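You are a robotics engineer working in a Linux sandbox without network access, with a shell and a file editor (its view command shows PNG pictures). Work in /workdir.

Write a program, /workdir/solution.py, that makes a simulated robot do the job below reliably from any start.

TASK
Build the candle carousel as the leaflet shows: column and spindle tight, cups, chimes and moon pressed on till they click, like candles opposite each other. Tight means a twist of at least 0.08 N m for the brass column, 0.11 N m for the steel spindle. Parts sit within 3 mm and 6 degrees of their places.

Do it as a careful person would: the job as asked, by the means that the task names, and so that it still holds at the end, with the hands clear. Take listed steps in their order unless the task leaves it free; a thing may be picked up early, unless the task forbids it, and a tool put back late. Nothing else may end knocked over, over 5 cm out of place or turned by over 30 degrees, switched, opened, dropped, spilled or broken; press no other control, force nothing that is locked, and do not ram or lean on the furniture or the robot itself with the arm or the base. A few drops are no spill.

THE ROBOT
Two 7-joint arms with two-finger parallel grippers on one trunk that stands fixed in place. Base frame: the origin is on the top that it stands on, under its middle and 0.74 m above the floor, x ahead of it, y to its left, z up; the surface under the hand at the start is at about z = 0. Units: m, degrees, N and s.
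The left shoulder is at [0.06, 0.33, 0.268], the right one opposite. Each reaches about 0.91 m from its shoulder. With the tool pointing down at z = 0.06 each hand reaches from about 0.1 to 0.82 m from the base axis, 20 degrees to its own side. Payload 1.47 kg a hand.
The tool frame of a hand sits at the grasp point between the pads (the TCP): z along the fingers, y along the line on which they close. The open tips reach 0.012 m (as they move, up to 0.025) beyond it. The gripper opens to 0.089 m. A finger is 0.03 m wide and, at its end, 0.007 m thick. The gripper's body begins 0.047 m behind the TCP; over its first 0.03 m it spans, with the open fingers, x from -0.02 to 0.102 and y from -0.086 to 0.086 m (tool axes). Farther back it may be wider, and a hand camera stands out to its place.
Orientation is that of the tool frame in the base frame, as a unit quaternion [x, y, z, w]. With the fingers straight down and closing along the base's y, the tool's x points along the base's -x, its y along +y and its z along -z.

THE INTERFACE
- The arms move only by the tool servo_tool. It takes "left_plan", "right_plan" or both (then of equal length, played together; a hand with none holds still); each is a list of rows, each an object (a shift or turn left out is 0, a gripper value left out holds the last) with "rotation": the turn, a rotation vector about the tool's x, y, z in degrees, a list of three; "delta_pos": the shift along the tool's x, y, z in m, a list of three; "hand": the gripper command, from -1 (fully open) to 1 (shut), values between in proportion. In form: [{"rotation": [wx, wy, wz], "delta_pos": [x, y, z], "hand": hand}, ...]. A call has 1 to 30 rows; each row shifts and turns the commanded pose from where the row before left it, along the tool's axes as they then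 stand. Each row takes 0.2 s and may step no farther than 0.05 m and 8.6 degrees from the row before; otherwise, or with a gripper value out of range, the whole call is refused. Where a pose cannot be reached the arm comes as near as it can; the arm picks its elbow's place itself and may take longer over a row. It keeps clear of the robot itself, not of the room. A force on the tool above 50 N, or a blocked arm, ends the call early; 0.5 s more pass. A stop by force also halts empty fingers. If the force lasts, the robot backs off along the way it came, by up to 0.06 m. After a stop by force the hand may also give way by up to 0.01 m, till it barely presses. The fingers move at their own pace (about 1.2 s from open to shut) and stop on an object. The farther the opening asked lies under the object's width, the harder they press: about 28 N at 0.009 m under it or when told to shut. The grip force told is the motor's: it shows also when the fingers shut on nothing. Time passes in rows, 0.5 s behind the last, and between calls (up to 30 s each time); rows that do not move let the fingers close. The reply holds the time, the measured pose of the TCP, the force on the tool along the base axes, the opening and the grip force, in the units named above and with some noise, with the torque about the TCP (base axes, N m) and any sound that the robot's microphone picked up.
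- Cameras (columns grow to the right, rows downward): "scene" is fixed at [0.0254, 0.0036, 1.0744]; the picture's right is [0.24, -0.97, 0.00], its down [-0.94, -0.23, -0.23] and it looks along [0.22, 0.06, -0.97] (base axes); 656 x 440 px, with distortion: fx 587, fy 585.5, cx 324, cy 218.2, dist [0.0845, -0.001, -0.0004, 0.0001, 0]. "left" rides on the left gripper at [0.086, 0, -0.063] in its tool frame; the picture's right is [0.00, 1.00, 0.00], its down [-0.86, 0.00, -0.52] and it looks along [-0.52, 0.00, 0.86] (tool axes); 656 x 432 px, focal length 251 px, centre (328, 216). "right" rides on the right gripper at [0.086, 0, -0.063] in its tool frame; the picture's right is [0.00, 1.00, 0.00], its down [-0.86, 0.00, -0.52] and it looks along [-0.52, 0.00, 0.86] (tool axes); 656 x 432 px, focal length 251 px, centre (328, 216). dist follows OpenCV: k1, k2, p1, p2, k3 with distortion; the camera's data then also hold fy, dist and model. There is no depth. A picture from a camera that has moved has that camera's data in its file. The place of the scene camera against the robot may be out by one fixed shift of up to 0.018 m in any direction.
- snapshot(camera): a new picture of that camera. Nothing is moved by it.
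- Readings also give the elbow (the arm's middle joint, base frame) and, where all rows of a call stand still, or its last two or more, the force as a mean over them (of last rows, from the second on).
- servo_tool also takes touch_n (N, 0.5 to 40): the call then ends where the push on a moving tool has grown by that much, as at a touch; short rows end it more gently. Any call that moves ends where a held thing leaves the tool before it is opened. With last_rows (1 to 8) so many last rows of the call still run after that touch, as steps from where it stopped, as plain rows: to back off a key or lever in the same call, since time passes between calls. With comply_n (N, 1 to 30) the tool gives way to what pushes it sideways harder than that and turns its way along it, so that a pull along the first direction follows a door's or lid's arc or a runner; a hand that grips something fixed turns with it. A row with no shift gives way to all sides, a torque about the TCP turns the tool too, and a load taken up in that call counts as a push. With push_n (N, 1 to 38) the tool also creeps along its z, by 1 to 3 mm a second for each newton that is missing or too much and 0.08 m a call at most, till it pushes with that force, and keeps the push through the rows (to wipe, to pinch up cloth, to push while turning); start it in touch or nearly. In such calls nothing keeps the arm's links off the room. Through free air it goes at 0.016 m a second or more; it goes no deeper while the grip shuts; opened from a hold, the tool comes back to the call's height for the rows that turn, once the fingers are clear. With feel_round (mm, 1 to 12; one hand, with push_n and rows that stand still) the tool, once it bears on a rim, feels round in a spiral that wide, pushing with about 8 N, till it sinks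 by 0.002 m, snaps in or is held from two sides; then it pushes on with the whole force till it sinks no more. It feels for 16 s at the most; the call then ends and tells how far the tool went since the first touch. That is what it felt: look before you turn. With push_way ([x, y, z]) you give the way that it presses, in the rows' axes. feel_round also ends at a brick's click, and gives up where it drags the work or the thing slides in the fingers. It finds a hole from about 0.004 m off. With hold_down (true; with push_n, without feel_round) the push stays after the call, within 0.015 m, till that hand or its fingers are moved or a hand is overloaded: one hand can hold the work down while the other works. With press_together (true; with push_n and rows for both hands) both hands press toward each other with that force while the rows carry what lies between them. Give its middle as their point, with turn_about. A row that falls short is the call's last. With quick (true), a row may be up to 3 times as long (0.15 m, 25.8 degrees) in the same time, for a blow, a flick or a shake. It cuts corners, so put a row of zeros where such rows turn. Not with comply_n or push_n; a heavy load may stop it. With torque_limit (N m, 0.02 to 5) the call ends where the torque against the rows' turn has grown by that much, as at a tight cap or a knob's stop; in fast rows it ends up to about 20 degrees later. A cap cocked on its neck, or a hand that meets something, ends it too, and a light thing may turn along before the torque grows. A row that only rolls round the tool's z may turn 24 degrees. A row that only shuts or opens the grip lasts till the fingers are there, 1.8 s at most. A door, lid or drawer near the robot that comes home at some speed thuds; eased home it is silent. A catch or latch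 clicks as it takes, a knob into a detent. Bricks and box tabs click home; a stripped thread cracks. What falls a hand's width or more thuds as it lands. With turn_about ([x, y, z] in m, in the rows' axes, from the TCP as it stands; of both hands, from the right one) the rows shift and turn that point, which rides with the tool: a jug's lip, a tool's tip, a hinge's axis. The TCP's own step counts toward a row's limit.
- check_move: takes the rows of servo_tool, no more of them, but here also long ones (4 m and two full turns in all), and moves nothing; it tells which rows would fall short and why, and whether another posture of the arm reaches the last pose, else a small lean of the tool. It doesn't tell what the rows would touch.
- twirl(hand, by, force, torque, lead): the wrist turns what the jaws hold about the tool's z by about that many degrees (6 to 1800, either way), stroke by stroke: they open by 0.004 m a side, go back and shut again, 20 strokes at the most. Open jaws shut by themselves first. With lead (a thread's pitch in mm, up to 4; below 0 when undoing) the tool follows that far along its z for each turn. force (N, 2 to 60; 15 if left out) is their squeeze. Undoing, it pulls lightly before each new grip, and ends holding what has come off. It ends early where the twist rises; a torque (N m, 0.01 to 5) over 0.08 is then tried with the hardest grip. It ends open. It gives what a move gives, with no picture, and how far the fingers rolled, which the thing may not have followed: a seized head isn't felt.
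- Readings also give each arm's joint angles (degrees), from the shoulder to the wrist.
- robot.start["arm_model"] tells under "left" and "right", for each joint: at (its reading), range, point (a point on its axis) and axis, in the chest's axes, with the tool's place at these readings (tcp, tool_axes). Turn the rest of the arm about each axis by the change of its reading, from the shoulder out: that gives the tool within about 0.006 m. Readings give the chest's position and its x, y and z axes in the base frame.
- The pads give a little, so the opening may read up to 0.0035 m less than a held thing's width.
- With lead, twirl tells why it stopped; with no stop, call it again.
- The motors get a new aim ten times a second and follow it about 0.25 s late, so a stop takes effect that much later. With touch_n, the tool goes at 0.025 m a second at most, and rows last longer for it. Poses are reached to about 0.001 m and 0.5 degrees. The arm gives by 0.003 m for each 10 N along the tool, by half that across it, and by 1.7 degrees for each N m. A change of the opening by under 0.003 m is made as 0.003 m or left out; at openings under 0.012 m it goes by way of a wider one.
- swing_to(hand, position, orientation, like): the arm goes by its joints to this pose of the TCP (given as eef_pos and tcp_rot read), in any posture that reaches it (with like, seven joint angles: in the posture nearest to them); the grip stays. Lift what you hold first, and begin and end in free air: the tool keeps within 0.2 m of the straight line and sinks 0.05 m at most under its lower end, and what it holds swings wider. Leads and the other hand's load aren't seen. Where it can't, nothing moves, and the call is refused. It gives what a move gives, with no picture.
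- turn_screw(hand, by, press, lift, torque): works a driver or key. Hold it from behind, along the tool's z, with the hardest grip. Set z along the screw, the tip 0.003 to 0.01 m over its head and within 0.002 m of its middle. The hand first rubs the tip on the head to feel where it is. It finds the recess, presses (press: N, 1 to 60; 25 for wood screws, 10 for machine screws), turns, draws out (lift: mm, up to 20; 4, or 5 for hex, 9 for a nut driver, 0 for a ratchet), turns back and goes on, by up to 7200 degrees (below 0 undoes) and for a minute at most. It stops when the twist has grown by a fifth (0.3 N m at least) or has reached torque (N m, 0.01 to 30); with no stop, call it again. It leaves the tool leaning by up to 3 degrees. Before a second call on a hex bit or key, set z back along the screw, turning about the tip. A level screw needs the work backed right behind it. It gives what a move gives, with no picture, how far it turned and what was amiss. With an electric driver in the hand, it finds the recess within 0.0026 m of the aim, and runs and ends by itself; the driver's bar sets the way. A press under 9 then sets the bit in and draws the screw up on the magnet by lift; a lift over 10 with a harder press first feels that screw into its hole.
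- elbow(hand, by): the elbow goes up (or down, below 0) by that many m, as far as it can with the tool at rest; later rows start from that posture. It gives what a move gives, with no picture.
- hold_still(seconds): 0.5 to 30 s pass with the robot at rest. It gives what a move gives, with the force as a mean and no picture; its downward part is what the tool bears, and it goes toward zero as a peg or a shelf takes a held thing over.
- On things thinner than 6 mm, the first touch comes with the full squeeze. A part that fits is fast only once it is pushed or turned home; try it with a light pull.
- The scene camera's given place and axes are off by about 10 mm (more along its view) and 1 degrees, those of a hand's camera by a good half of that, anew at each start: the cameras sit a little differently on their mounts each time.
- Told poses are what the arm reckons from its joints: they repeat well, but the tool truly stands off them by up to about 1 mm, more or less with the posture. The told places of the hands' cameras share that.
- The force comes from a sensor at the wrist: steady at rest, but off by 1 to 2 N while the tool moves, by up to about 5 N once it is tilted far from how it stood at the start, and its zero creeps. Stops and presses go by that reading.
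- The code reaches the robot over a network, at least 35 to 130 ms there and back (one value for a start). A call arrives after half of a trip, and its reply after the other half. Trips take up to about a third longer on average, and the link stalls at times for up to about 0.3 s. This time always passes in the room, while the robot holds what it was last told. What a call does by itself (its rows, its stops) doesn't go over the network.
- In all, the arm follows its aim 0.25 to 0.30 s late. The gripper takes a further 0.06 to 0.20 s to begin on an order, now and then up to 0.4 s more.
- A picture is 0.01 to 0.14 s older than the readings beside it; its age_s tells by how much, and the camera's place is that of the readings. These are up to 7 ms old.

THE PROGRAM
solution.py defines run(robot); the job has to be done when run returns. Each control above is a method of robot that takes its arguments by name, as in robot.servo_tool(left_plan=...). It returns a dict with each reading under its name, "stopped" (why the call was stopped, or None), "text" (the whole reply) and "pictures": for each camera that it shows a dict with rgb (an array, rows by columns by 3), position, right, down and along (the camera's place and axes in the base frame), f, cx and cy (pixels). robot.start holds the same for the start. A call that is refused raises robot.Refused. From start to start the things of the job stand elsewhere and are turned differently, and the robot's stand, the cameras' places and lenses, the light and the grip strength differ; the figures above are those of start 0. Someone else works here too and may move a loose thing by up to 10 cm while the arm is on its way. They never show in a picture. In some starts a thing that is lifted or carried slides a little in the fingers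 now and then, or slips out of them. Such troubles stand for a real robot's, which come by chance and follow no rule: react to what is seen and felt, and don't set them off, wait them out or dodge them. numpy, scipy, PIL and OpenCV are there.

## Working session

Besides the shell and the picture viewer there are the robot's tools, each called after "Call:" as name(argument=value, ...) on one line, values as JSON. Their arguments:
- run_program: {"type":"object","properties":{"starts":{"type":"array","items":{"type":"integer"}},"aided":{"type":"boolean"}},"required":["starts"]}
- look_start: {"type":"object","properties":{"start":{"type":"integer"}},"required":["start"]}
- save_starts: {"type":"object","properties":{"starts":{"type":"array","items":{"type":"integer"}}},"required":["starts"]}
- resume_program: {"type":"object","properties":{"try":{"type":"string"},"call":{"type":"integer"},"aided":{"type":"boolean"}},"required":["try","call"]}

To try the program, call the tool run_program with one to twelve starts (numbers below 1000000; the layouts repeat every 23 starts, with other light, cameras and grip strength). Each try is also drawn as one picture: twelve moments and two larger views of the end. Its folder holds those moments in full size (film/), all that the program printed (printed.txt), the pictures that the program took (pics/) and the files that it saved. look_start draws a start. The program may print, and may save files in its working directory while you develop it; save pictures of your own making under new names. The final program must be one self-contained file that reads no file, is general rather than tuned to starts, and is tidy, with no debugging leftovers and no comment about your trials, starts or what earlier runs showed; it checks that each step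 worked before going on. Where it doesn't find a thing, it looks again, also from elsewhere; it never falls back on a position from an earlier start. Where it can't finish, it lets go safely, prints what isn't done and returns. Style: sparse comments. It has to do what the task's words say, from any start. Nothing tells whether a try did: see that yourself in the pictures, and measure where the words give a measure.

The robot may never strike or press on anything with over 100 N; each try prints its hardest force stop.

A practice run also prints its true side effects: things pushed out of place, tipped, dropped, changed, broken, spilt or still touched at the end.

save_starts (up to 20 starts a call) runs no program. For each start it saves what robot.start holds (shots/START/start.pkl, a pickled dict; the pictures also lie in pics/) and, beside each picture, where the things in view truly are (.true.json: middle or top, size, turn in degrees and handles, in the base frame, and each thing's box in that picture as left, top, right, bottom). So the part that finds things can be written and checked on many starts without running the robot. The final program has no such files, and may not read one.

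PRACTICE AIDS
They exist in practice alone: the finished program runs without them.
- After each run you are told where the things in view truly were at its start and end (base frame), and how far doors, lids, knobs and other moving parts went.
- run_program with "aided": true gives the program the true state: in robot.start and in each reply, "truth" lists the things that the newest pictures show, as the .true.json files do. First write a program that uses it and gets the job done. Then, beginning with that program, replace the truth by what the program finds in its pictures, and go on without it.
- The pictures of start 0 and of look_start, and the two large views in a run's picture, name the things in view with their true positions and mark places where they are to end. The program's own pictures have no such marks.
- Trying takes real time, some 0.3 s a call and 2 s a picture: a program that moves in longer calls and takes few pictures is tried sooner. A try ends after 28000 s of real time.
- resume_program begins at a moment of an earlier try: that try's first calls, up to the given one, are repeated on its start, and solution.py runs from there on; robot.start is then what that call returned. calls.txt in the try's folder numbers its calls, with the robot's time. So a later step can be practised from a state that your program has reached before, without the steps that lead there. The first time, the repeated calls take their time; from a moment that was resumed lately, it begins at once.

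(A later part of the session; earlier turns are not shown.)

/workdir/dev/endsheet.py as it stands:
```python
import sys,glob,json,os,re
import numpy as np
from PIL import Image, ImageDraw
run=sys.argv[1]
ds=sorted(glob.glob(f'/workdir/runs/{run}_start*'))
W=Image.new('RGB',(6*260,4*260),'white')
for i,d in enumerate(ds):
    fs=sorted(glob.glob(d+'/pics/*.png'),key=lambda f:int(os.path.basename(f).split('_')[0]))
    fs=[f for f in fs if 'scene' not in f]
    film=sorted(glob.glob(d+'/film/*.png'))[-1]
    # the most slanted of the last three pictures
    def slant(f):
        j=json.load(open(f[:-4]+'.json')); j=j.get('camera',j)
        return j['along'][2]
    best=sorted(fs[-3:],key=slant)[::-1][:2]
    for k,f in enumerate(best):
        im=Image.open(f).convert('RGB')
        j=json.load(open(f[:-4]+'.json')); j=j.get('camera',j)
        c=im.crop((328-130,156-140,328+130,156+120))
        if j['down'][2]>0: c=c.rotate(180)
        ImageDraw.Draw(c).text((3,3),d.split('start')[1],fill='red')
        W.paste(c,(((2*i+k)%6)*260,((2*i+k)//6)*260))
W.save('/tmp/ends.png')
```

Call:
run_program(starts=[212,213,214,215,216,217,218,219,220,221,222], aided=false)

```text
start 212: the program ran to its end; ended at 1543 s after 1026 calls; force stops 0; side effects: none; picture: runs/045_start212/film.png
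truly, at the start (base frame, m): carousel base middle [0.351, -0.058, 0.013], turned -169.0 degrees; purple spell candle middle [0.255, 0.266, 0.054], turned -90.0 degrees; white spell candle middle [0.325, 0.266, 0.054], turned -90.0 degrees; purple spell candle middle [0.395, 0.266, 0.054], turned -90.0 degrees; white spell candle middle [0.465, 0.266, 0.054], turned -90.0 degrees; bell bar middle [0.196, -0.278, 0.009], turned 86.0 degrees; rotor hub middle [0.411, -0.341, 0.035], turned 169.0 degrees; rotor vane middle [0.302, -0.423, 0.02], turned -90.0 degrees; rotor vane middle [0.36, -0.423, 0.02], turned -90.0 degrees; rotor vane middle [0.418, -0.423, 0.02], turned -90.0 degrees; rotor vane middle [0.437, -0.241, 0.014], turned -159.0 degrees; candle cup middle [0.255, 0.191, 0.032], turned -90.0 degrees; candle cup middle [0.325, 0.191, 0.032], turned -90.0 degrees; candle cup middle [0.395, 0.191, 0.032], turned -90.0 degrees; candle cup middle [0.465, 0.191, 0.032], turned -90.0 degrees; brass column middle [0.43, 0.111, 0.058], turned -90.0 degrees
truly, at the end (base frame, m): carousel base middle [0.351, -0.058, 0.013], turned -169.0 degrees; purple spell candle middle [0.319, -0.106, 0.077], turned 166.0 degrees; white spell candle middle [0.399, -0.09, 0.077], turned -96.0 degrees; purple spell candle middle [0.383, -0.01, 0.077], turned -103.0 degrees; white spell candle middle [0.303, -0.026, 0.077], turned -110.0 degrees; bell bar middle [0.351, -0.058, 0.099], turned 11.0 degrees; rotor hub middle [0.351, -0.058, 0.175], turned -177.0 degrees; rotor vane middle [0.349, -0.005, 0.179], turned 93.0 degrees; rotor vane middle [0.322, -0.103, 0.177], turned -124.0 degrees; rotor vane middle [0.401, -0.039, 0.177], turned 21.0 degrees; rotor vane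 middle [0.3, -0.044, 0.179], turned 164.0 degrees; rotor vane middle [0.384, -0.1, 0.176], turned -51.0 degrees; candle cup middle [0.383, -0.009, 0.028], turned -9.0 degrees; candle cup middle [0.319, -0.106, 0.028], turned -58.0 degrees; candle cup middle [0.303, -0.026, 0.028], turned -7.0 degrees; candle cup middle [0.399, -0.09, 0.028], turned 171.0 degrees
Trouble: the bar isn't in the hand as it was.
The carousel is built.

start 213: the program ran to its end; ended at 1599 s after 1088 calls; force stops 0; side effects: none; picture: runs/045_start213/film.png
truly, at the start (base frame, m): carousel base middle [0.336, 0.032, 0.013], turned 53.0 degrees; purple spell candle middle [0.248, 0.372, 0.054], turned -90.0 degrees; white spell candle middle [0.318, 0.371, 0.054], turned -90.0 degrees; purple spell candle middle [0.388, 0.371, 0.054], turned -90.0 degrees; white spell candle middle [0.458, 0.37, 0.054], turned -90.0 degrees; bell bar middle [0.25, -0.199, 0.028], turned -90.0 degrees; rotor hub middle [0.447, -0.122, 0.027], turned -130.0 degrees; rotor vane middle [0.101, -0.246, 0.01], turned -15.0 degrees; rotor vane middle [0.246, -0.352, 0.018], turned 108.0 degrees; rotor vane middle [0.36, -0.323, 0.02], turned -90.0 degrees; rotor vane middle [0.418, -0.323, 0.02], turned -90.0 degrees; rotor vane middle [0.476, -0.323, 0.02], turned -90.0 degrees; candle cup middle [0.247, 0.297, 0.032], turned -90.0 degrees; candle cup middle [0.317, 0.296, 0.032], turned -90.0 degrees; candle cup middle [0.387, 0.296, 0.032], turned -90.0 degrees; candle cup middle [0.457, 0.295, 0.032], turned -90.0 degrees
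truly, at the end (base frame, m): carousel base middle [0.336, 0.032, 0.013], turned 53.0 degrees; purple spell candle middle [0.279, 0.023, 0.077], turned 178.0 degrees; white spell candle middle [0.344, -0.025, 0.077], turned 170.0 degrees; purple spell candle middle [0.393, 0.04, 0.077], turned -165.0 degrees; white spell candle middle [0.328, 0.089, 0.077], turned -176.0 degrees; bell bar middle [0.336, 0.032, 0.099], turned -37.0 degrees; rotor hub middle [0.336, 0.032, 0.175], turned -109.0 degrees; rotor vane middle [0.367, -0.011, 0.177], turned -55.0 degrees; rotor vane middle [0.337, 0.086, 0.177], turned 89.0 degrees; rotor vane middle [0.305, -0.011, 0.178], turned -127.0 degrees; rotor vane middle [0.286, 0.049, 0.178], turned 161.0 degrees; rotor vane middle [0.387, 0.048, 0.176], turned 17.0 degrees; candle cup middle [0.393, 0.04, 0.028], turned 67.0 degrees; candle cup middle [0.279, 0.024, 0.028], turned -157.0 degrees; candle cup middle [0.344, -0.025, 0.028], turned 172.0 degrees; candle cup middle [0.328, 0.089, 0.028], turned -71.0 degrees
Trouble: the vane has to be laid down anew.
The carousel is built.

start 214: the program ran to its end; ended at 1685 s after 1091 calls; force stops 0; side effects: none; picture: runs/045_start214/film.png
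truly, at the start (base frame, m): carousel base middle [0.287, 0.082, 0.013], turned -94.0 degrees; purple spell candle middle [0.205, 0.416, 0.054], turned -90.0 degrees; white spell candle middle [0.275, 0.416, 0.054], turned -90.0 degrees; purple spell candle middle [0.345, 0.416, 0.054], turned -90.0 degrees; white spell candle middle [0.415, 0.416, 0.054], turned -90.0 degrees; bell bar middle [0.179, -0.079, 0.024], turned -54.0 degrees; rotor hub middle [0.363, -0.153, 0.035], turned 157.0 degrees; rotor vane middle [0.064, -0.195, 0.01], turned 70.0 degrees; rotor vane middle [0.176, -0.184, 0.014], turned -2.0 degrees; rotor vane middle [0.31, -0.273, 0.02], turned -90.0 degrees; rotor vane middle [0.368, -0.273, 0.02], turned -90.0 degrees; rotor vane middle [0.426, -0.273, 0.02], turned -90.0 degrees; candle cup middle [0.205, 0.341, 0.032], turned -90.0 degrees; candle cup middle [0.275, 0.341, 0.032], turned -90.0 degrees; candle cup middle [0.345, 0.341, 0.032], turned -90.0 degrees; candle cup middle [0.415, 0.341, 0.032], turned -90.0 degrees
truly, at the end (base frame, m): carousel base middle [0.287, 0.082, 0.013], turned -95.0 degrees; purple spell candle middle [0.325, 0.038, 0.077], turned -138.0 degrees; white spell candle middle [0.243, 0.044, 0.077], turned 179.0 degrees; purple spell candle middle [0.249, 0.126, 0.077], turned -164.0 degrees; white spell candle middle [0.331, 0.119, 0.077], turned -14.0 degrees; bell bar middle [0.287, 0.083, 0.099], turned -94.0 degrees; rotor hub middle [0.287, 0.082, 0.175], turned 151.0 degrees; rotor vane middle [0.239, 0.059, 0.177], turned -155.0 degrees; rotor vane middle [0.34, 0.072, 0.177], turned -11.0 degrees; rotor vane middle [0.313, 0.129, 0.179], turned 61.0 degrees; rotor vane middle [0.251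, 0.121, 0.178], turned 133.0 degrees; rotor vane middle [0.294, 0.029, 0.176], turned -83.0 degrees; candle cup middle [0.331, 0.12, 0.028], turned -124.0 degrees; candle cup middle [0.243, 0.045, 0.028], turned -118.0 degrees; candle cup middle [0.325, 0.038, 0.028], turned -157.0 degrees; candle cup middle [0.25, 0.126, 0.028], turned 13.0 degrees
Trouble: the chime slipped out of the fingers.
The carousel is built.

start 215: the program ran to its end; ended at 1544 s after 1029 calls; force stops 0; side effects: none; picture: runs/045_start215/film.png
truly, at the start (base frame, m): carousel base middle [0.288, -0.128, 0.013], turned 89.0 degrees; purple spell candle middle [0.255, 0.266, 0.054], turned -90.0 degrees; white spell candle middle [0.325, 0.266, 0.054], turned -90.0 degrees; purple spell candle middle [0.395, 0.266, 0.054], turned -90.0 degrees; white spell candle middle [0.465, 0.266, 0.054], turned -90.0 degrees; bell bar middle [0.217, -0.325, 0.028], turned -115.0 degrees; rotor hub middle [0.389, -0.263, 0.035], turned 54.0 degrees; rotor vane middle [0.244, -0.423, 0.02], turned -90.0 degrees; rotor vane middle [0.119, -0.431, 0.01], turned -173.0 degrees; rotor vane middle [0.36, -0.423, 0.02], turned -90.0 degrees; rotor vane middle [0.418, -0.423, 0.02], turned -90.0 degrees; rotor vane middle [0.476, -0.423, 0.02], turned -90.0 degrees; candle cup middle [0.255, 0.191, 0.032], turned -90.0 degrees; candle cup middle [0.325, 0.191, 0.032], turned -90.0 degrees; candle cup middle [0.395, 0.191, 0.032], turned -90.0 degrees; candle cup middle [0.465, 0.191, 0.032], turned -90.0 degrees
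truly, at the end (base frame, m): carousel base middle [0.288, -0.128, 0.013], turned 89.0 degrees; purple spell candle middle [0.248, -0.086, 0.077], turned 163.0 degrees; white spell candle middle [0.33, -0.089, 0.077], turned 6.0 degrees; purple spell candle middle [0.328, -0.171, 0.077], turned -47.0 degrees; white spell candle middle [0.245, -0.168, 0.077], turned -175.0 degrees; bell bar middle [0.288, -0.128, 0.099], turned -90.0 degrees; rotor hub middle [0.288, -0.128, 0.175], turned 57.0 degrees; rotor vane middle [0.33, -0.095, 0.175], turned 39.0 degrees; rotor vane middle [0.275, -0.18, 0.179], turned -105.0 degrees; rotor vane middle [0.27, -0.078, 0.178], turned 111.0 degrees; rotor vane middle [0.235, -0.131, 0.18], turned -177.0 degrees; rotor vane middle [0.333, -0.157, 0.176], turned -33.0 degrees; candle cup middle [0.246, -0.168, 0.028], turned 153.0 degrees; candle cup middle [0.328, -0.17, 0.028], turned -157.0 degrees; candle cup middle [0.33, -0.088, 0.028], turned 1.0 degrees; candle cup middle [0.248, -0.086, 0.028], turned -146.0 degrees
Trouble: the vane has to be laid down anew.
The carousel is built.

start 216: the program ran to its end; ended at 1396 s after 967 calls; force stops 0; side effects: none; picture: runs/045_start216/film.png
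truly, at the start (base frame, m): carousel base middle [0.319, 0.023, 0.013], turned -144.0 degrees; purple spell candle middle [0.255, 0.366, 0.054], turned -90.0 degrees; white spell candle middle [0.325, 0.366, 0.054], turned -90.0 degrees; purple spell candle middle [0.395, 0.366, 0.054], turned -90.0 degrees; white spell candle middle [0.465, 0.366, 0.054], turned -90.0 degrees; bell bar middle [0.175, -0.2, 0.01], turned 133.0 degrees; rotor hub middle [0.421, -0.198, 0.035], turned -104.0 degrees; rotor vane middle [0.244, -0.323, 0.02], turned -90.0 degrees; rotor vane middle [0.302, -0.323, 0.02], turned -90.0 degrees; rotor vane middle [0.36, -0.323, 0.02], turned -90.0 degrees; rotor vane middle [0.418, -0.323, 0.02], turned -90.0 degrees; rotor vane middle [0.495, -0.374, 0.014], turned 84.0 degrees; candle cup middle [0.255, 0.291, 0.032], turned -90.0 degrees; candle cup middle [0.325, 0.291, 0.032], turned -90.0 degrees; candle cup middle [0.395, 0.291, 0.032], turned -90.0 degrees; candle cup middle [0.465, 0.291, 0.032], turned -90.0 degrees
truly, at the end (base frame, m): carousel base middle [0.319, 0.023, 0.013], turned -144.0 degrees; purple spell candle middle [0.262, 0.032, 0.077], turned 166.0 degrees; white spell candle middle [0.329, 0.08, 0.077], turned -6.0 degrees; purple spell candle middle [0.376, 0.013, 0.077], turned 177.0 degrees; white spell candle middle [0.31, -0.034, 0.077], turned -157.0 degrees; bell bar middle [0.319, 0.023, 0.099], turned -55.0 degrees; rotor hub middle [0.319, 0.023, 0.175], turned -85.0 degrees; rotor vane middle [0.36, 0.058, 0.178], turned 41.0 degrees; rotor vane middle [0.365, -0.004, 0.176], turned -31.0 degrees; rotor vane middle [0.308, -0.029, 0.176], turned -103.0 degrees; rotor vane middle [0.266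, 0.018, 0.178], turned -175.0 degrees; rotor vane middle [0.298, 0.072, 0.18], turned 113.0 degrees; candle cup middle [0.328, 0.08, 0.028], turned 36.0 degrees; candle cup middle [0.262, 0.033, 0.028], turned -170.0 degrees; candle cup middle [0.376, 0.014, 0.028], turned 3.0 degrees; candle cup middle [0.31, -0.034, 0.028], turned -173.0 degrees
The carousel is built.

start 217: the program ran to its end; ended at 1482 s after 1000 calls; force stops 0; side effects: none; picture: runs/045_start217/film.png
truly, at the start (base frame, m): carousel base middle [0.303, -0.074, 0.013], turned 148.0 degrees; purple spell candle middle [0.25, 0.271, 0.054], turned -90.0 degrees; white spell candle middle [0.32, 0.271, 0.054], turned -90.0 degrees; purple spell candle middle [0.39, 0.271, 0.054], turned -90.0 degrees; white spell candle middle [0.46, 0.271, 0.054], turned -90.0 degrees; bell bar middle [0.219, -0.285, 0.028], turned 135.0 degrees; rotor hub middle [0.465, -0.244, 0.035], turned -72.0 degrees; rotor vane middle [0.299, -0.484, 0.013], turned -2.0 degrees; rotor vane middle [0.36, -0.423, 0.02], turned -90.0 degrees; rotor vane middle [0.418, -0.423, 0.02], turned -90.0 degrees; rotor vane middle [0.508, -0.391, 0.014], turned 98.0 degrees; candle cup middle [0.25, 0.196, 0.032], turned -90.0 degrees; candle cup middle [0.32, 0.196, 0.032], turned -90.0 degrees; candle cup middle [0.39, 0.196, 0.032], turned -90.0 degrees; candle cup middle [0.46, 0.196, 0.032], turned -90.0 degrees; brass column middle [0.426, 0.116, 0.058], turned -90.0 degrees
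truly, at the end (base frame, m): carousel base middle [0.303, -0.073, 0.013], turned 148.0 degrees; purple spell candle middle [0.247, -0.086, 0.077], turned 165.0 degrees; white spell candle middle [0.316, -0.13, 0.077], turned 164.0 degrees; purple spell candle middle [0.36, -0.061, 0.077], turned -6.0 degrees; white spell candle middle [0.29, -0.017, 0.077], turned -156.0 degrees; bell bar middle [0.303, -0.073, 0.099], turned 147.0 degrees; rotor hub middle [0.303, -0.074, 0.175], turned -77.0 degrees; rotor vane middle [0.276, -0.028, 0.179], turned 121.0 degrees; rotor vane middle [0.298, -0.127, 0.177], turned -95.0 degrees; rotor vane middle [0.251, -0.085, 0.178], turned -167.0 degrees; rotor vane middle [0.352, -0.095, 0.176], turned -23.0 degrees; rotor vane middle [0.339, -0.034, 0.177], turned 49.0 degrees; candle cup middle [0.247, -0.086, 0.028], turned -155.0 degrees; candle cup middle [0.316, -0.13, 0.028], turned -103.0 degrees; candle cup middle [0.29, -0.017, 0.028], turned 34.0 degrees; candle cup middle [0.36, -0.061, 0.028], turned 129.0 degrees
Trouble: the bar isn't where it was.
The carousel is built.

start 218: the program ran to its end; ended at 1526 s after 1023 calls; force stops 0; side effects: none; picture: runs/045_start218/film.png
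truly, at the start (base frame, m): carousel base middle [0.334, 0.047, 0.013], turned -5.0 degrees; purple spell candle middle [0.255, 0.366, 0.054], turned -90.0 degrees; white spell candle middle [0.325, 0.366, 0.054], turned -90.0 degrees; purple spell candle middle [0.395, 0.366, 0.054], turned -90.0 degrees; white spell candle middle [0.465, 0.366, 0.054], turned -90.0 degrees; bell bar middle [0.176, -0.206, 0.01], turned -111.0 degrees; rotor hub middle [0.455, -0.164, 0.035], turned -38.0 degrees; rotor vane middle [0.238, -0.365, 0.018], turned 43.0 degrees; rotor vane middle [0.302, -0.323, 0.02], turned -90.0 degrees; rotor vane middle [0.36, -0.323, 0.02], turned -90.0 degrees; rotor vane middle [0.418, -0.323, 0.02], turned -90.0 degrees; rotor vane middle [0.483, -0.283, 0.018], turned 140.0 degrees; candle cup middle [0.255, 0.291, 0.032], turned -90.0 degrees; candle cup middle [0.325, 0.291, 0.032], turned -90.0 degrees; candle cup middle [0.395, 0.291, 0.032], turned -90.0 degrees; candle cup middle [0.465, 0.291, 0.032], turned -90.0 degrees
truly, at the end (base frame, m): carousel base middle [0.334, 0.048, 0.013], turned -5.0 degrees; purple spell candle middle [0.378, 0.085, 0.077], turned -10.0 degrees; white spell candle middle [0.371, 0.003, 0.077], turned -119.0 degrees; purple spell candle middle [0.289, 0.01, 0.077], turned -165.0 degrees; white spell candle middle [0.297, 0.092, 0.077], turned -128.0 degrees; bell bar middle [0.334, 0.048, 0.099], turned 175.0 degrees; rotor hub middle [0.334, 0.048, 0.175], turned -14.0 degrees; rotor vane middle [0.375, 0.082, 0.176], turned 41.0 degrees; rotor vane middle [0.379, 0.02, 0.175], turned -32.0 degrees; rotor vane middle [0.322, -0.004, 0.18], turned -104.0 degrees; rotor vane middle [0.314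, 0.097, 0.179], turned 113.0 degrees; rotor vane middle [0.281, 0.044, 0.18], turned -176.0 degrees; candle cup middle [0.289, 0.011, 0.028], turned -98.0 degrees; candle cup middle [0.371, 0.003, 0.028], turned -168.0 degrees; candle cup middle [0.296, 0.092, 0.028], turned -25.0 degrees; candle cup middle [0.378, 0.085, 0.028], turned -25.0 degrees
Trouble: the spindle slipped out of the fingers.
The carousel is built.

start 219: the program ran to its end; ended at 1545 s after 1040 calls; force stops 0; side effects: none; picture: runs/045_start219/film.png
truly, at the start (base frame, m): carousel base middle [0.322, -0.081, 0.013], turned 179.0 degrees; purple spell candle middle [0.251, 0.256, 0.054], turned -90.0 degrees; white spell candle middle [0.321, 0.256, 0.054], turned -90.0 degrees; purple spell candle middle [0.391, 0.256, 0.054], turned -90.0 degrees; white spell candle middle [0.461, 0.256, 0.054], turned -90.0 degrees; bell bar middle [0.162, -0.281, 0.01], turned -78.0 degrees; rotor hub middle [0.389, -0.243, 0.035], turned -140.0 degrees; rotor vane middle [0.17, -0.47, 0.01], turned 56.0 degrees; rotor vane middle [0.302, -0.423, 0.02], turned -90.0 degrees; rotor vane middle [0.36, -0.423, 0.02], turned -90.0 degrees; rotor vane middle [0.418, -0.423, 0.02], turned -90.0 degrees; rotor vane middle [0.494, -0.344, 0.014], turned 139.0 degrees; candle cup middle [0.251, 0.181, 0.032], turned -90.0 degrees; candle cup middle [0.321, 0.181, 0.032], turned -90.0 degrees; candle cup middle [0.391, 0.181, 0.032], turned -90.0 degrees; candle cup middle [0.461, 0.181, 0.032], turned -90.0 degrees
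truly, at the end (base frame, m): carousel base middle [0.322, -0.081, 0.013], turned 179.0 degrees; purple spell candle middle [0.363, -0.122, 0.077], turned -148.0 degrees; white spell candle middle [0.364, -0.041, 0.077], turned -10.0 degrees; purple spell candle middle [0.282, -0.04, 0.077], turned -20.0 degrees; white spell candle middle [0.28, -0.121, 0.077], turned -162.0 degrees; bell bar middle [0.322, -0.081, 0.099], turned 91.0 degrees; rotor hub middle [0.322, -0.081, 0.175], turned -115.0 degrees; rotor vane middle [0.286, -0.12, 0.176], turned -133.0 degrees; rotor vane middle [0.375, -0.071, 0.177], turned 11.0 degrees; rotor vane middle [0.274, -0.059, 0.178], turned 155.0 degrees; rotor vane middle [0.348, -0.128, 0.176], turned -61.0 degrees; rotor vane middle [0.328, -0.028, 0.179], turned 83.0 degrees; candle cup middle [0.282, -0.039, 0.028], turned 39.0 degrees; candle cup middle [0.362, -0.123, 0.028], turned -147.0 degrees; candle cup middle [0.364, -0.041, 0.028], turned 2.0 degrees; candle cup middle [0.28, -0.121, 0.028], turned -145.0 degrees
The carousel is built.

start 220: the program ran to its end; ended at 1532 s after 1057 calls; force stops 0; side effects: none; picture: runs/045_start220/film.png
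truly, at the start (base frame, m): carousel base middle [0.351, -0.123, 0.013], turned 6.0 degrees; purple spell candle middle [0.255, 0.216, 0.054], turned -90.0 degrees; white spell candle middle [0.325, 0.216, 0.054], turned -90.0 degrees; purple spell candle middle [0.395, 0.216, 0.054], turned -90.0 degrees; white spell candle middle [0.465, 0.216, 0.054], turned -90.0 degrees; bell bar middle [0.179, -0.369, 0.009], turned 81.0 degrees; rotor hub middle [0.493, -0.474, 0.035], turned 93.0 degrees; rotor vane middle [0.244, -0.473, 0.02], turned -90.0 degrees; rotor vane middle [0.36, -0.473, 0.02], turned -90.0 degrees; rotor vane middle [0.418, -0.473, 0.02], turned -90.0 degrees; rotor vane middle [0.503, -0.405, 0.014], turned 173.0 degrees; candle cup middle [0.255, 0.141, 0.032], turned -90.0 degrees; candle cup middle [0.325, 0.141, 0.032], turned -90.0 degrees; candle cup middle [0.395, 0.141, 0.032], turned -90.0 degrees; candle cup middle [0.465, 0.141, 0.032], turned -90.0 degrees; brass column middle [0.43, 0.061, 0.058], turned -90.0 degrees
truly, at the end (base frame, m): carousel base middle [0.351, -0.123, 0.013], turned 6.0 degrees; purple spell candle middle [0.388, -0.078, 0.077], turned 17.0 degrees; white spell candle middle [0.396, -0.159, 0.077], turned -145.0 degrees; purple spell candle middle [0.315, -0.168, 0.077], turned -10.0 degrees; white spell candle middle [0.306, -0.087, 0.077], turned -62.0 degrees; bell bar middle [0.351, -0.123, 0.099], turned 6.0 degrees; rotor hub middle [0.351, -0.123, 0.175], turned 124.0 degrees; rotor vane middle [0.333, -0.173, 0.178], turned -110.0 degrees; rotor vane middle [0.337, -0.072, 0.178], turned 106.0 degrees; rotor vane middle [0.396, -0.093, 0.176], turned 34.0 degrees; rotor vane middle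 [0.298, -0.121, 0.18], turned 178.0 degrees; rotor vane middle [0.394, -0.156, 0.176], turned -38.0 degrees; candle cup middle [0.315, -0.168, 0.028], turned -95.0 degrees; candle cup middle [0.387, -0.078, 0.028], turned -25.0 degrees; candle cup middle [0.396, -0.159, 0.028], turned 40.0 degrees; candle cup middle [0.306, -0.087, 0.028], turned -135.0 degrees
The carousel is built.

start 221: the program ran to its end; ended at 1657 s after 1072 calls; force stops 0; side effects: none; picture: runs/045_start221/film.png
truly, at the start (base frame, m): carousel base middle [0.368, -0.093, 0.013], turned -36.0 degrees; purple spell candle middle [0.247, 0.276, 0.054], turned -88.0 degrees; white spell candle middle [0.317, 0.278, 0.054], turned -88.0 degrees; purple spell candle middle [0.387, 0.28, 0.054], turned -88.0 degrees; white spell candle middle [0.457, 0.282, 0.054], turned -88.0 degrees; bell bar middle [0.197, -0.236, 0.01], turned 76.0 degrees; rotor hub middle [0.471, -0.323, 0.035], turned 71.0 degrees; rotor vane middle [0.128, -0.477, 0.01], turned -141.0 degrees; rotor vane middle [0.302, -0.423, 0.02], turned -90.0 degrees; rotor vane middle [0.36, -0.423, 0.02], turned -90.0 degrees; rotor vane middle [0.418, -0.423, 0.02], turned -90.0 degrees; rotor vane middle [0.476, -0.423, 0.02], turned -90.0 degrees; candle cup middle [0.25, 0.201, 0.032], turned -88.0 degrees; candle cup middle [0.32, 0.203, 0.032], turned -88.0 degrees; candle cup middle [0.389, 0.205, 0.032], turned -88.0 degrees; candle cup middle [0.459, 0.207, 0.032], turned -88.0 degrees
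truly, at the end (base frame, m): carousel base middle [0.368, -0.092, 0.013], turned -36.0 degrees; purple spell candle middle [0.377, -0.15, 0.077], turned -18.0 degrees; white spell candle middle [0.425, -0.084, 0.077], turned -130.0 degrees; purple spell candle middle [0.359, -0.035, 0.077], turned -179.0 degrees; white spell candle middle [0.311, -0.101, 0.077], turned 161.0 degrees; bell bar middle [0.368, -0.092, 0.099], turned 54.0 degrees; rotor hub middle [0.368, -0.092, 0.175], turned 87.0 degrees; rotor vane middle [0.387, -0.042, 0.176], turned 69.0 degrees; rotor vane middle [0.323, -0.121, 0.178], turned -147.0 degrees; rotor vane middle [0.421, -0.095, 0.178], turned -3.0 degrees; rotor vane middle [0.327, -0.058, 0.176], turned 141.0 degrees; rotor vane middle [0.381, -0.144, 0.179], turned -75.0 degrees; candle cup middle [0.425, -0.084, 0.028], turned -46.0 degrees; candle cup middle [0.311, -0.101, 0.028], turned 157.0 degrees; candle cup middle [0.377, -0.15, 0.028], turned 1.0 degrees; candle cup middle [0.359, -0.035, 0.028], turned 10.0 degrees
Trouble: the fingers met something on their way to the vane.
Trouble: the moon has to be laid down anew.
The carousel is built.

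start 222: the program ran to its end; ended at 1649 s after 1067 calls; force stops 0; side effects: none; picture: runs/045_start222/film.png
truly, at the start (base frame, m): carousel base middle [0.31, 0.022, 0.013], turned -155.0 degrees; white spell candle middle [0.325, 0.366, 0.054], turned -90.0 degrees; purple spell candle middle [0.395, 0.366, 0.054], turned -90.0 degrees; white spell candle middle [0.465, 0.366, 0.054], turned -90.0 degrees; bell bar middle [0.159, -0.161, 0.01], turned -61.0 degrees; rotor hub middle [0.401, -0.233, 0.035], turned -103.0 degrees; rotor vane middle [0.197, -0.347, 0.01], turned 80.0 degrees; rotor vane middle [0.3, -0.34, 0.02], turned -90.0 degrees; rotor vane middle [0.358, -0.34, 0.02], turned -90.0 degrees; rotor vane middle [0.416, -0.34, 0.02], turned -90.0 degrees; rotor vane middle [0.481, -0.31, 0.018], turned 172.0 degrees; candle cup middle [0.255, 0.291, 0.032], turned -90.0 degrees; candle cup middle [0.325, 0.291, 0.032], turned -90.0 degrees; candle cup middle [0.395, 0.291, 0.032], turned -90.0 degrees; candle cup middle [0.465, 0.291, 0.032], turned -90.0 degrees; brass column middle [0.43, 0.211, 0.058], turned -90.0 degrees
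truly, at the end (base frame, m): carousel base middle [0.31, 0.023, 0.013], turned -155.0 degrees; purple spell candle middle [0.291, -0.032, 0.077], turned 164.0 degrees; white spell candle middle [0.364, 0.003, 0.077], turned -158.0 degrees; purple spell candle middle [0.329, 0.077, 0.077], turned -11.0 degrees; white spell candle middle [0.255, 0.042, 0.077], turned -8.0 degrees; bell bar middle [0.31, 0.023, 0.099], turned -155.0 degrees; rotor hub middle [0.31, 0.023, 0.175], turned -90.0 degrees; rotor vane middle [0.294, 0.074, 0.177], turned 108.0 degrees; rotor vane middle [0.294, -0.028, 0.179], turned -108.0 degrees; rotor vane middle [0.353, -0.008, 0.177], turned -36.0 degrees; rotor vane middle [0.353, 0.054, 0.176], turned 36.0 degrees; rotor vane middle [0.257, 0.023, 0.179], turned -180.0 degrees; candle cup middle [0.29, -0.032, 0.028], turned -76.0 degrees; candle cup middle [0.364, 0.003, 0.028], turned -59.0 degrees; candle cup middle [0.255, 0.042, 0.028], turned 137.0 degrees; candle cup middle [0.329, 0.077, 0.028], turned -177.0 degrees
Trouble: the vane slipped out of the fingers.
Trouble: the vane is caught.
The carousel is built.
```

```bash
cd /workdir; python3 dev/endsheet.py 045; cmp solution.py runs/045_start222/solution.py && cmp solution.py runs/044_start200/solution.py && echo same; cat runs/04[45]_*/printed.txt | sort | uniq -c | sort -rn | cut -c1-170
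```

```text
same
     23 The carousel is built.
      6 Trouble: the vane has to be laid down anew.
      2 Trouble: the chime slipped out of the fingers.
      1 Trouble: the vane slipped out of the fingers.
      1 Trouble: the vane is caught.
      1 Trouble: the spindle slipped out of the fingers.
      1 Trouble: the moon has to be laid down anew.
      1 Trouble: the left hand was stopped: stopped (left hand): the held thing left the tool; the commanded pose is now the measured one.
      1 Trouble: the fingers met something on their way to the vane.
      1 Trouble: the cup slipped out of the fingers.
      1 Trouble: the cup isn't where it was.
      1 Trouble: the cup didn't click.
      1 Trouble: the chime isn't where it was.
      1 Trouble: the bar slipped out of the fingers.
      1 Trouble: the bar isn't where it was.
      1 Trouble: the bar isn't in the hand as it was.
      1 Trouble: the bar has to be laid down anew.
```

View /tmp/ends.png

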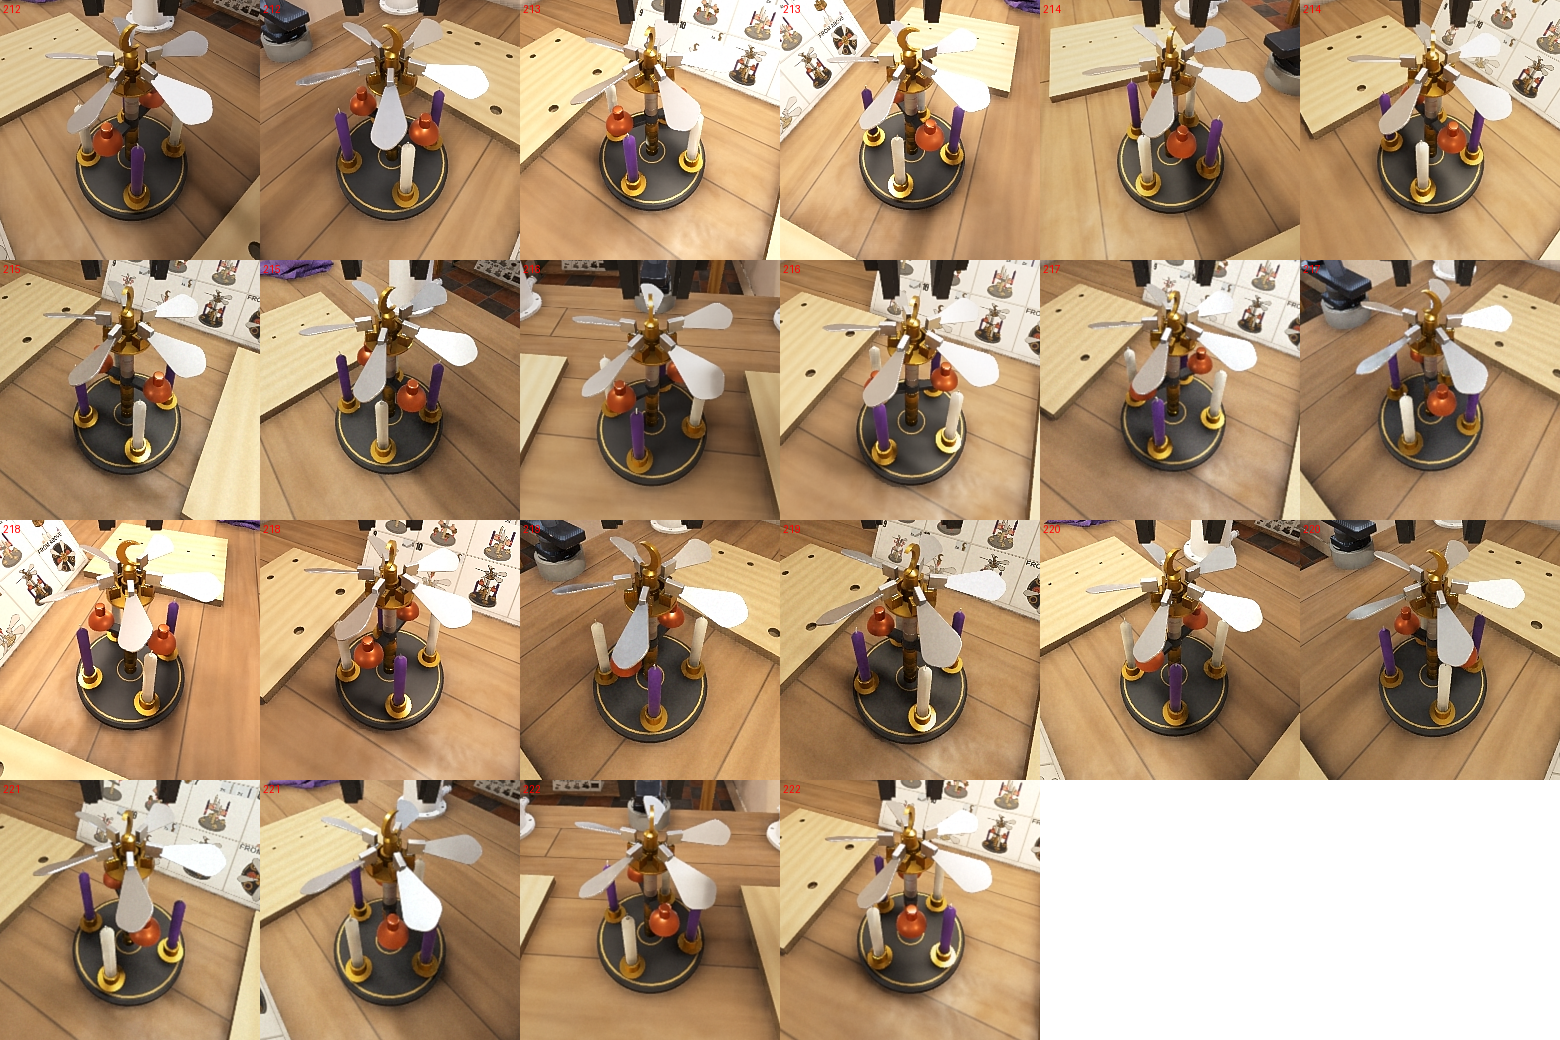

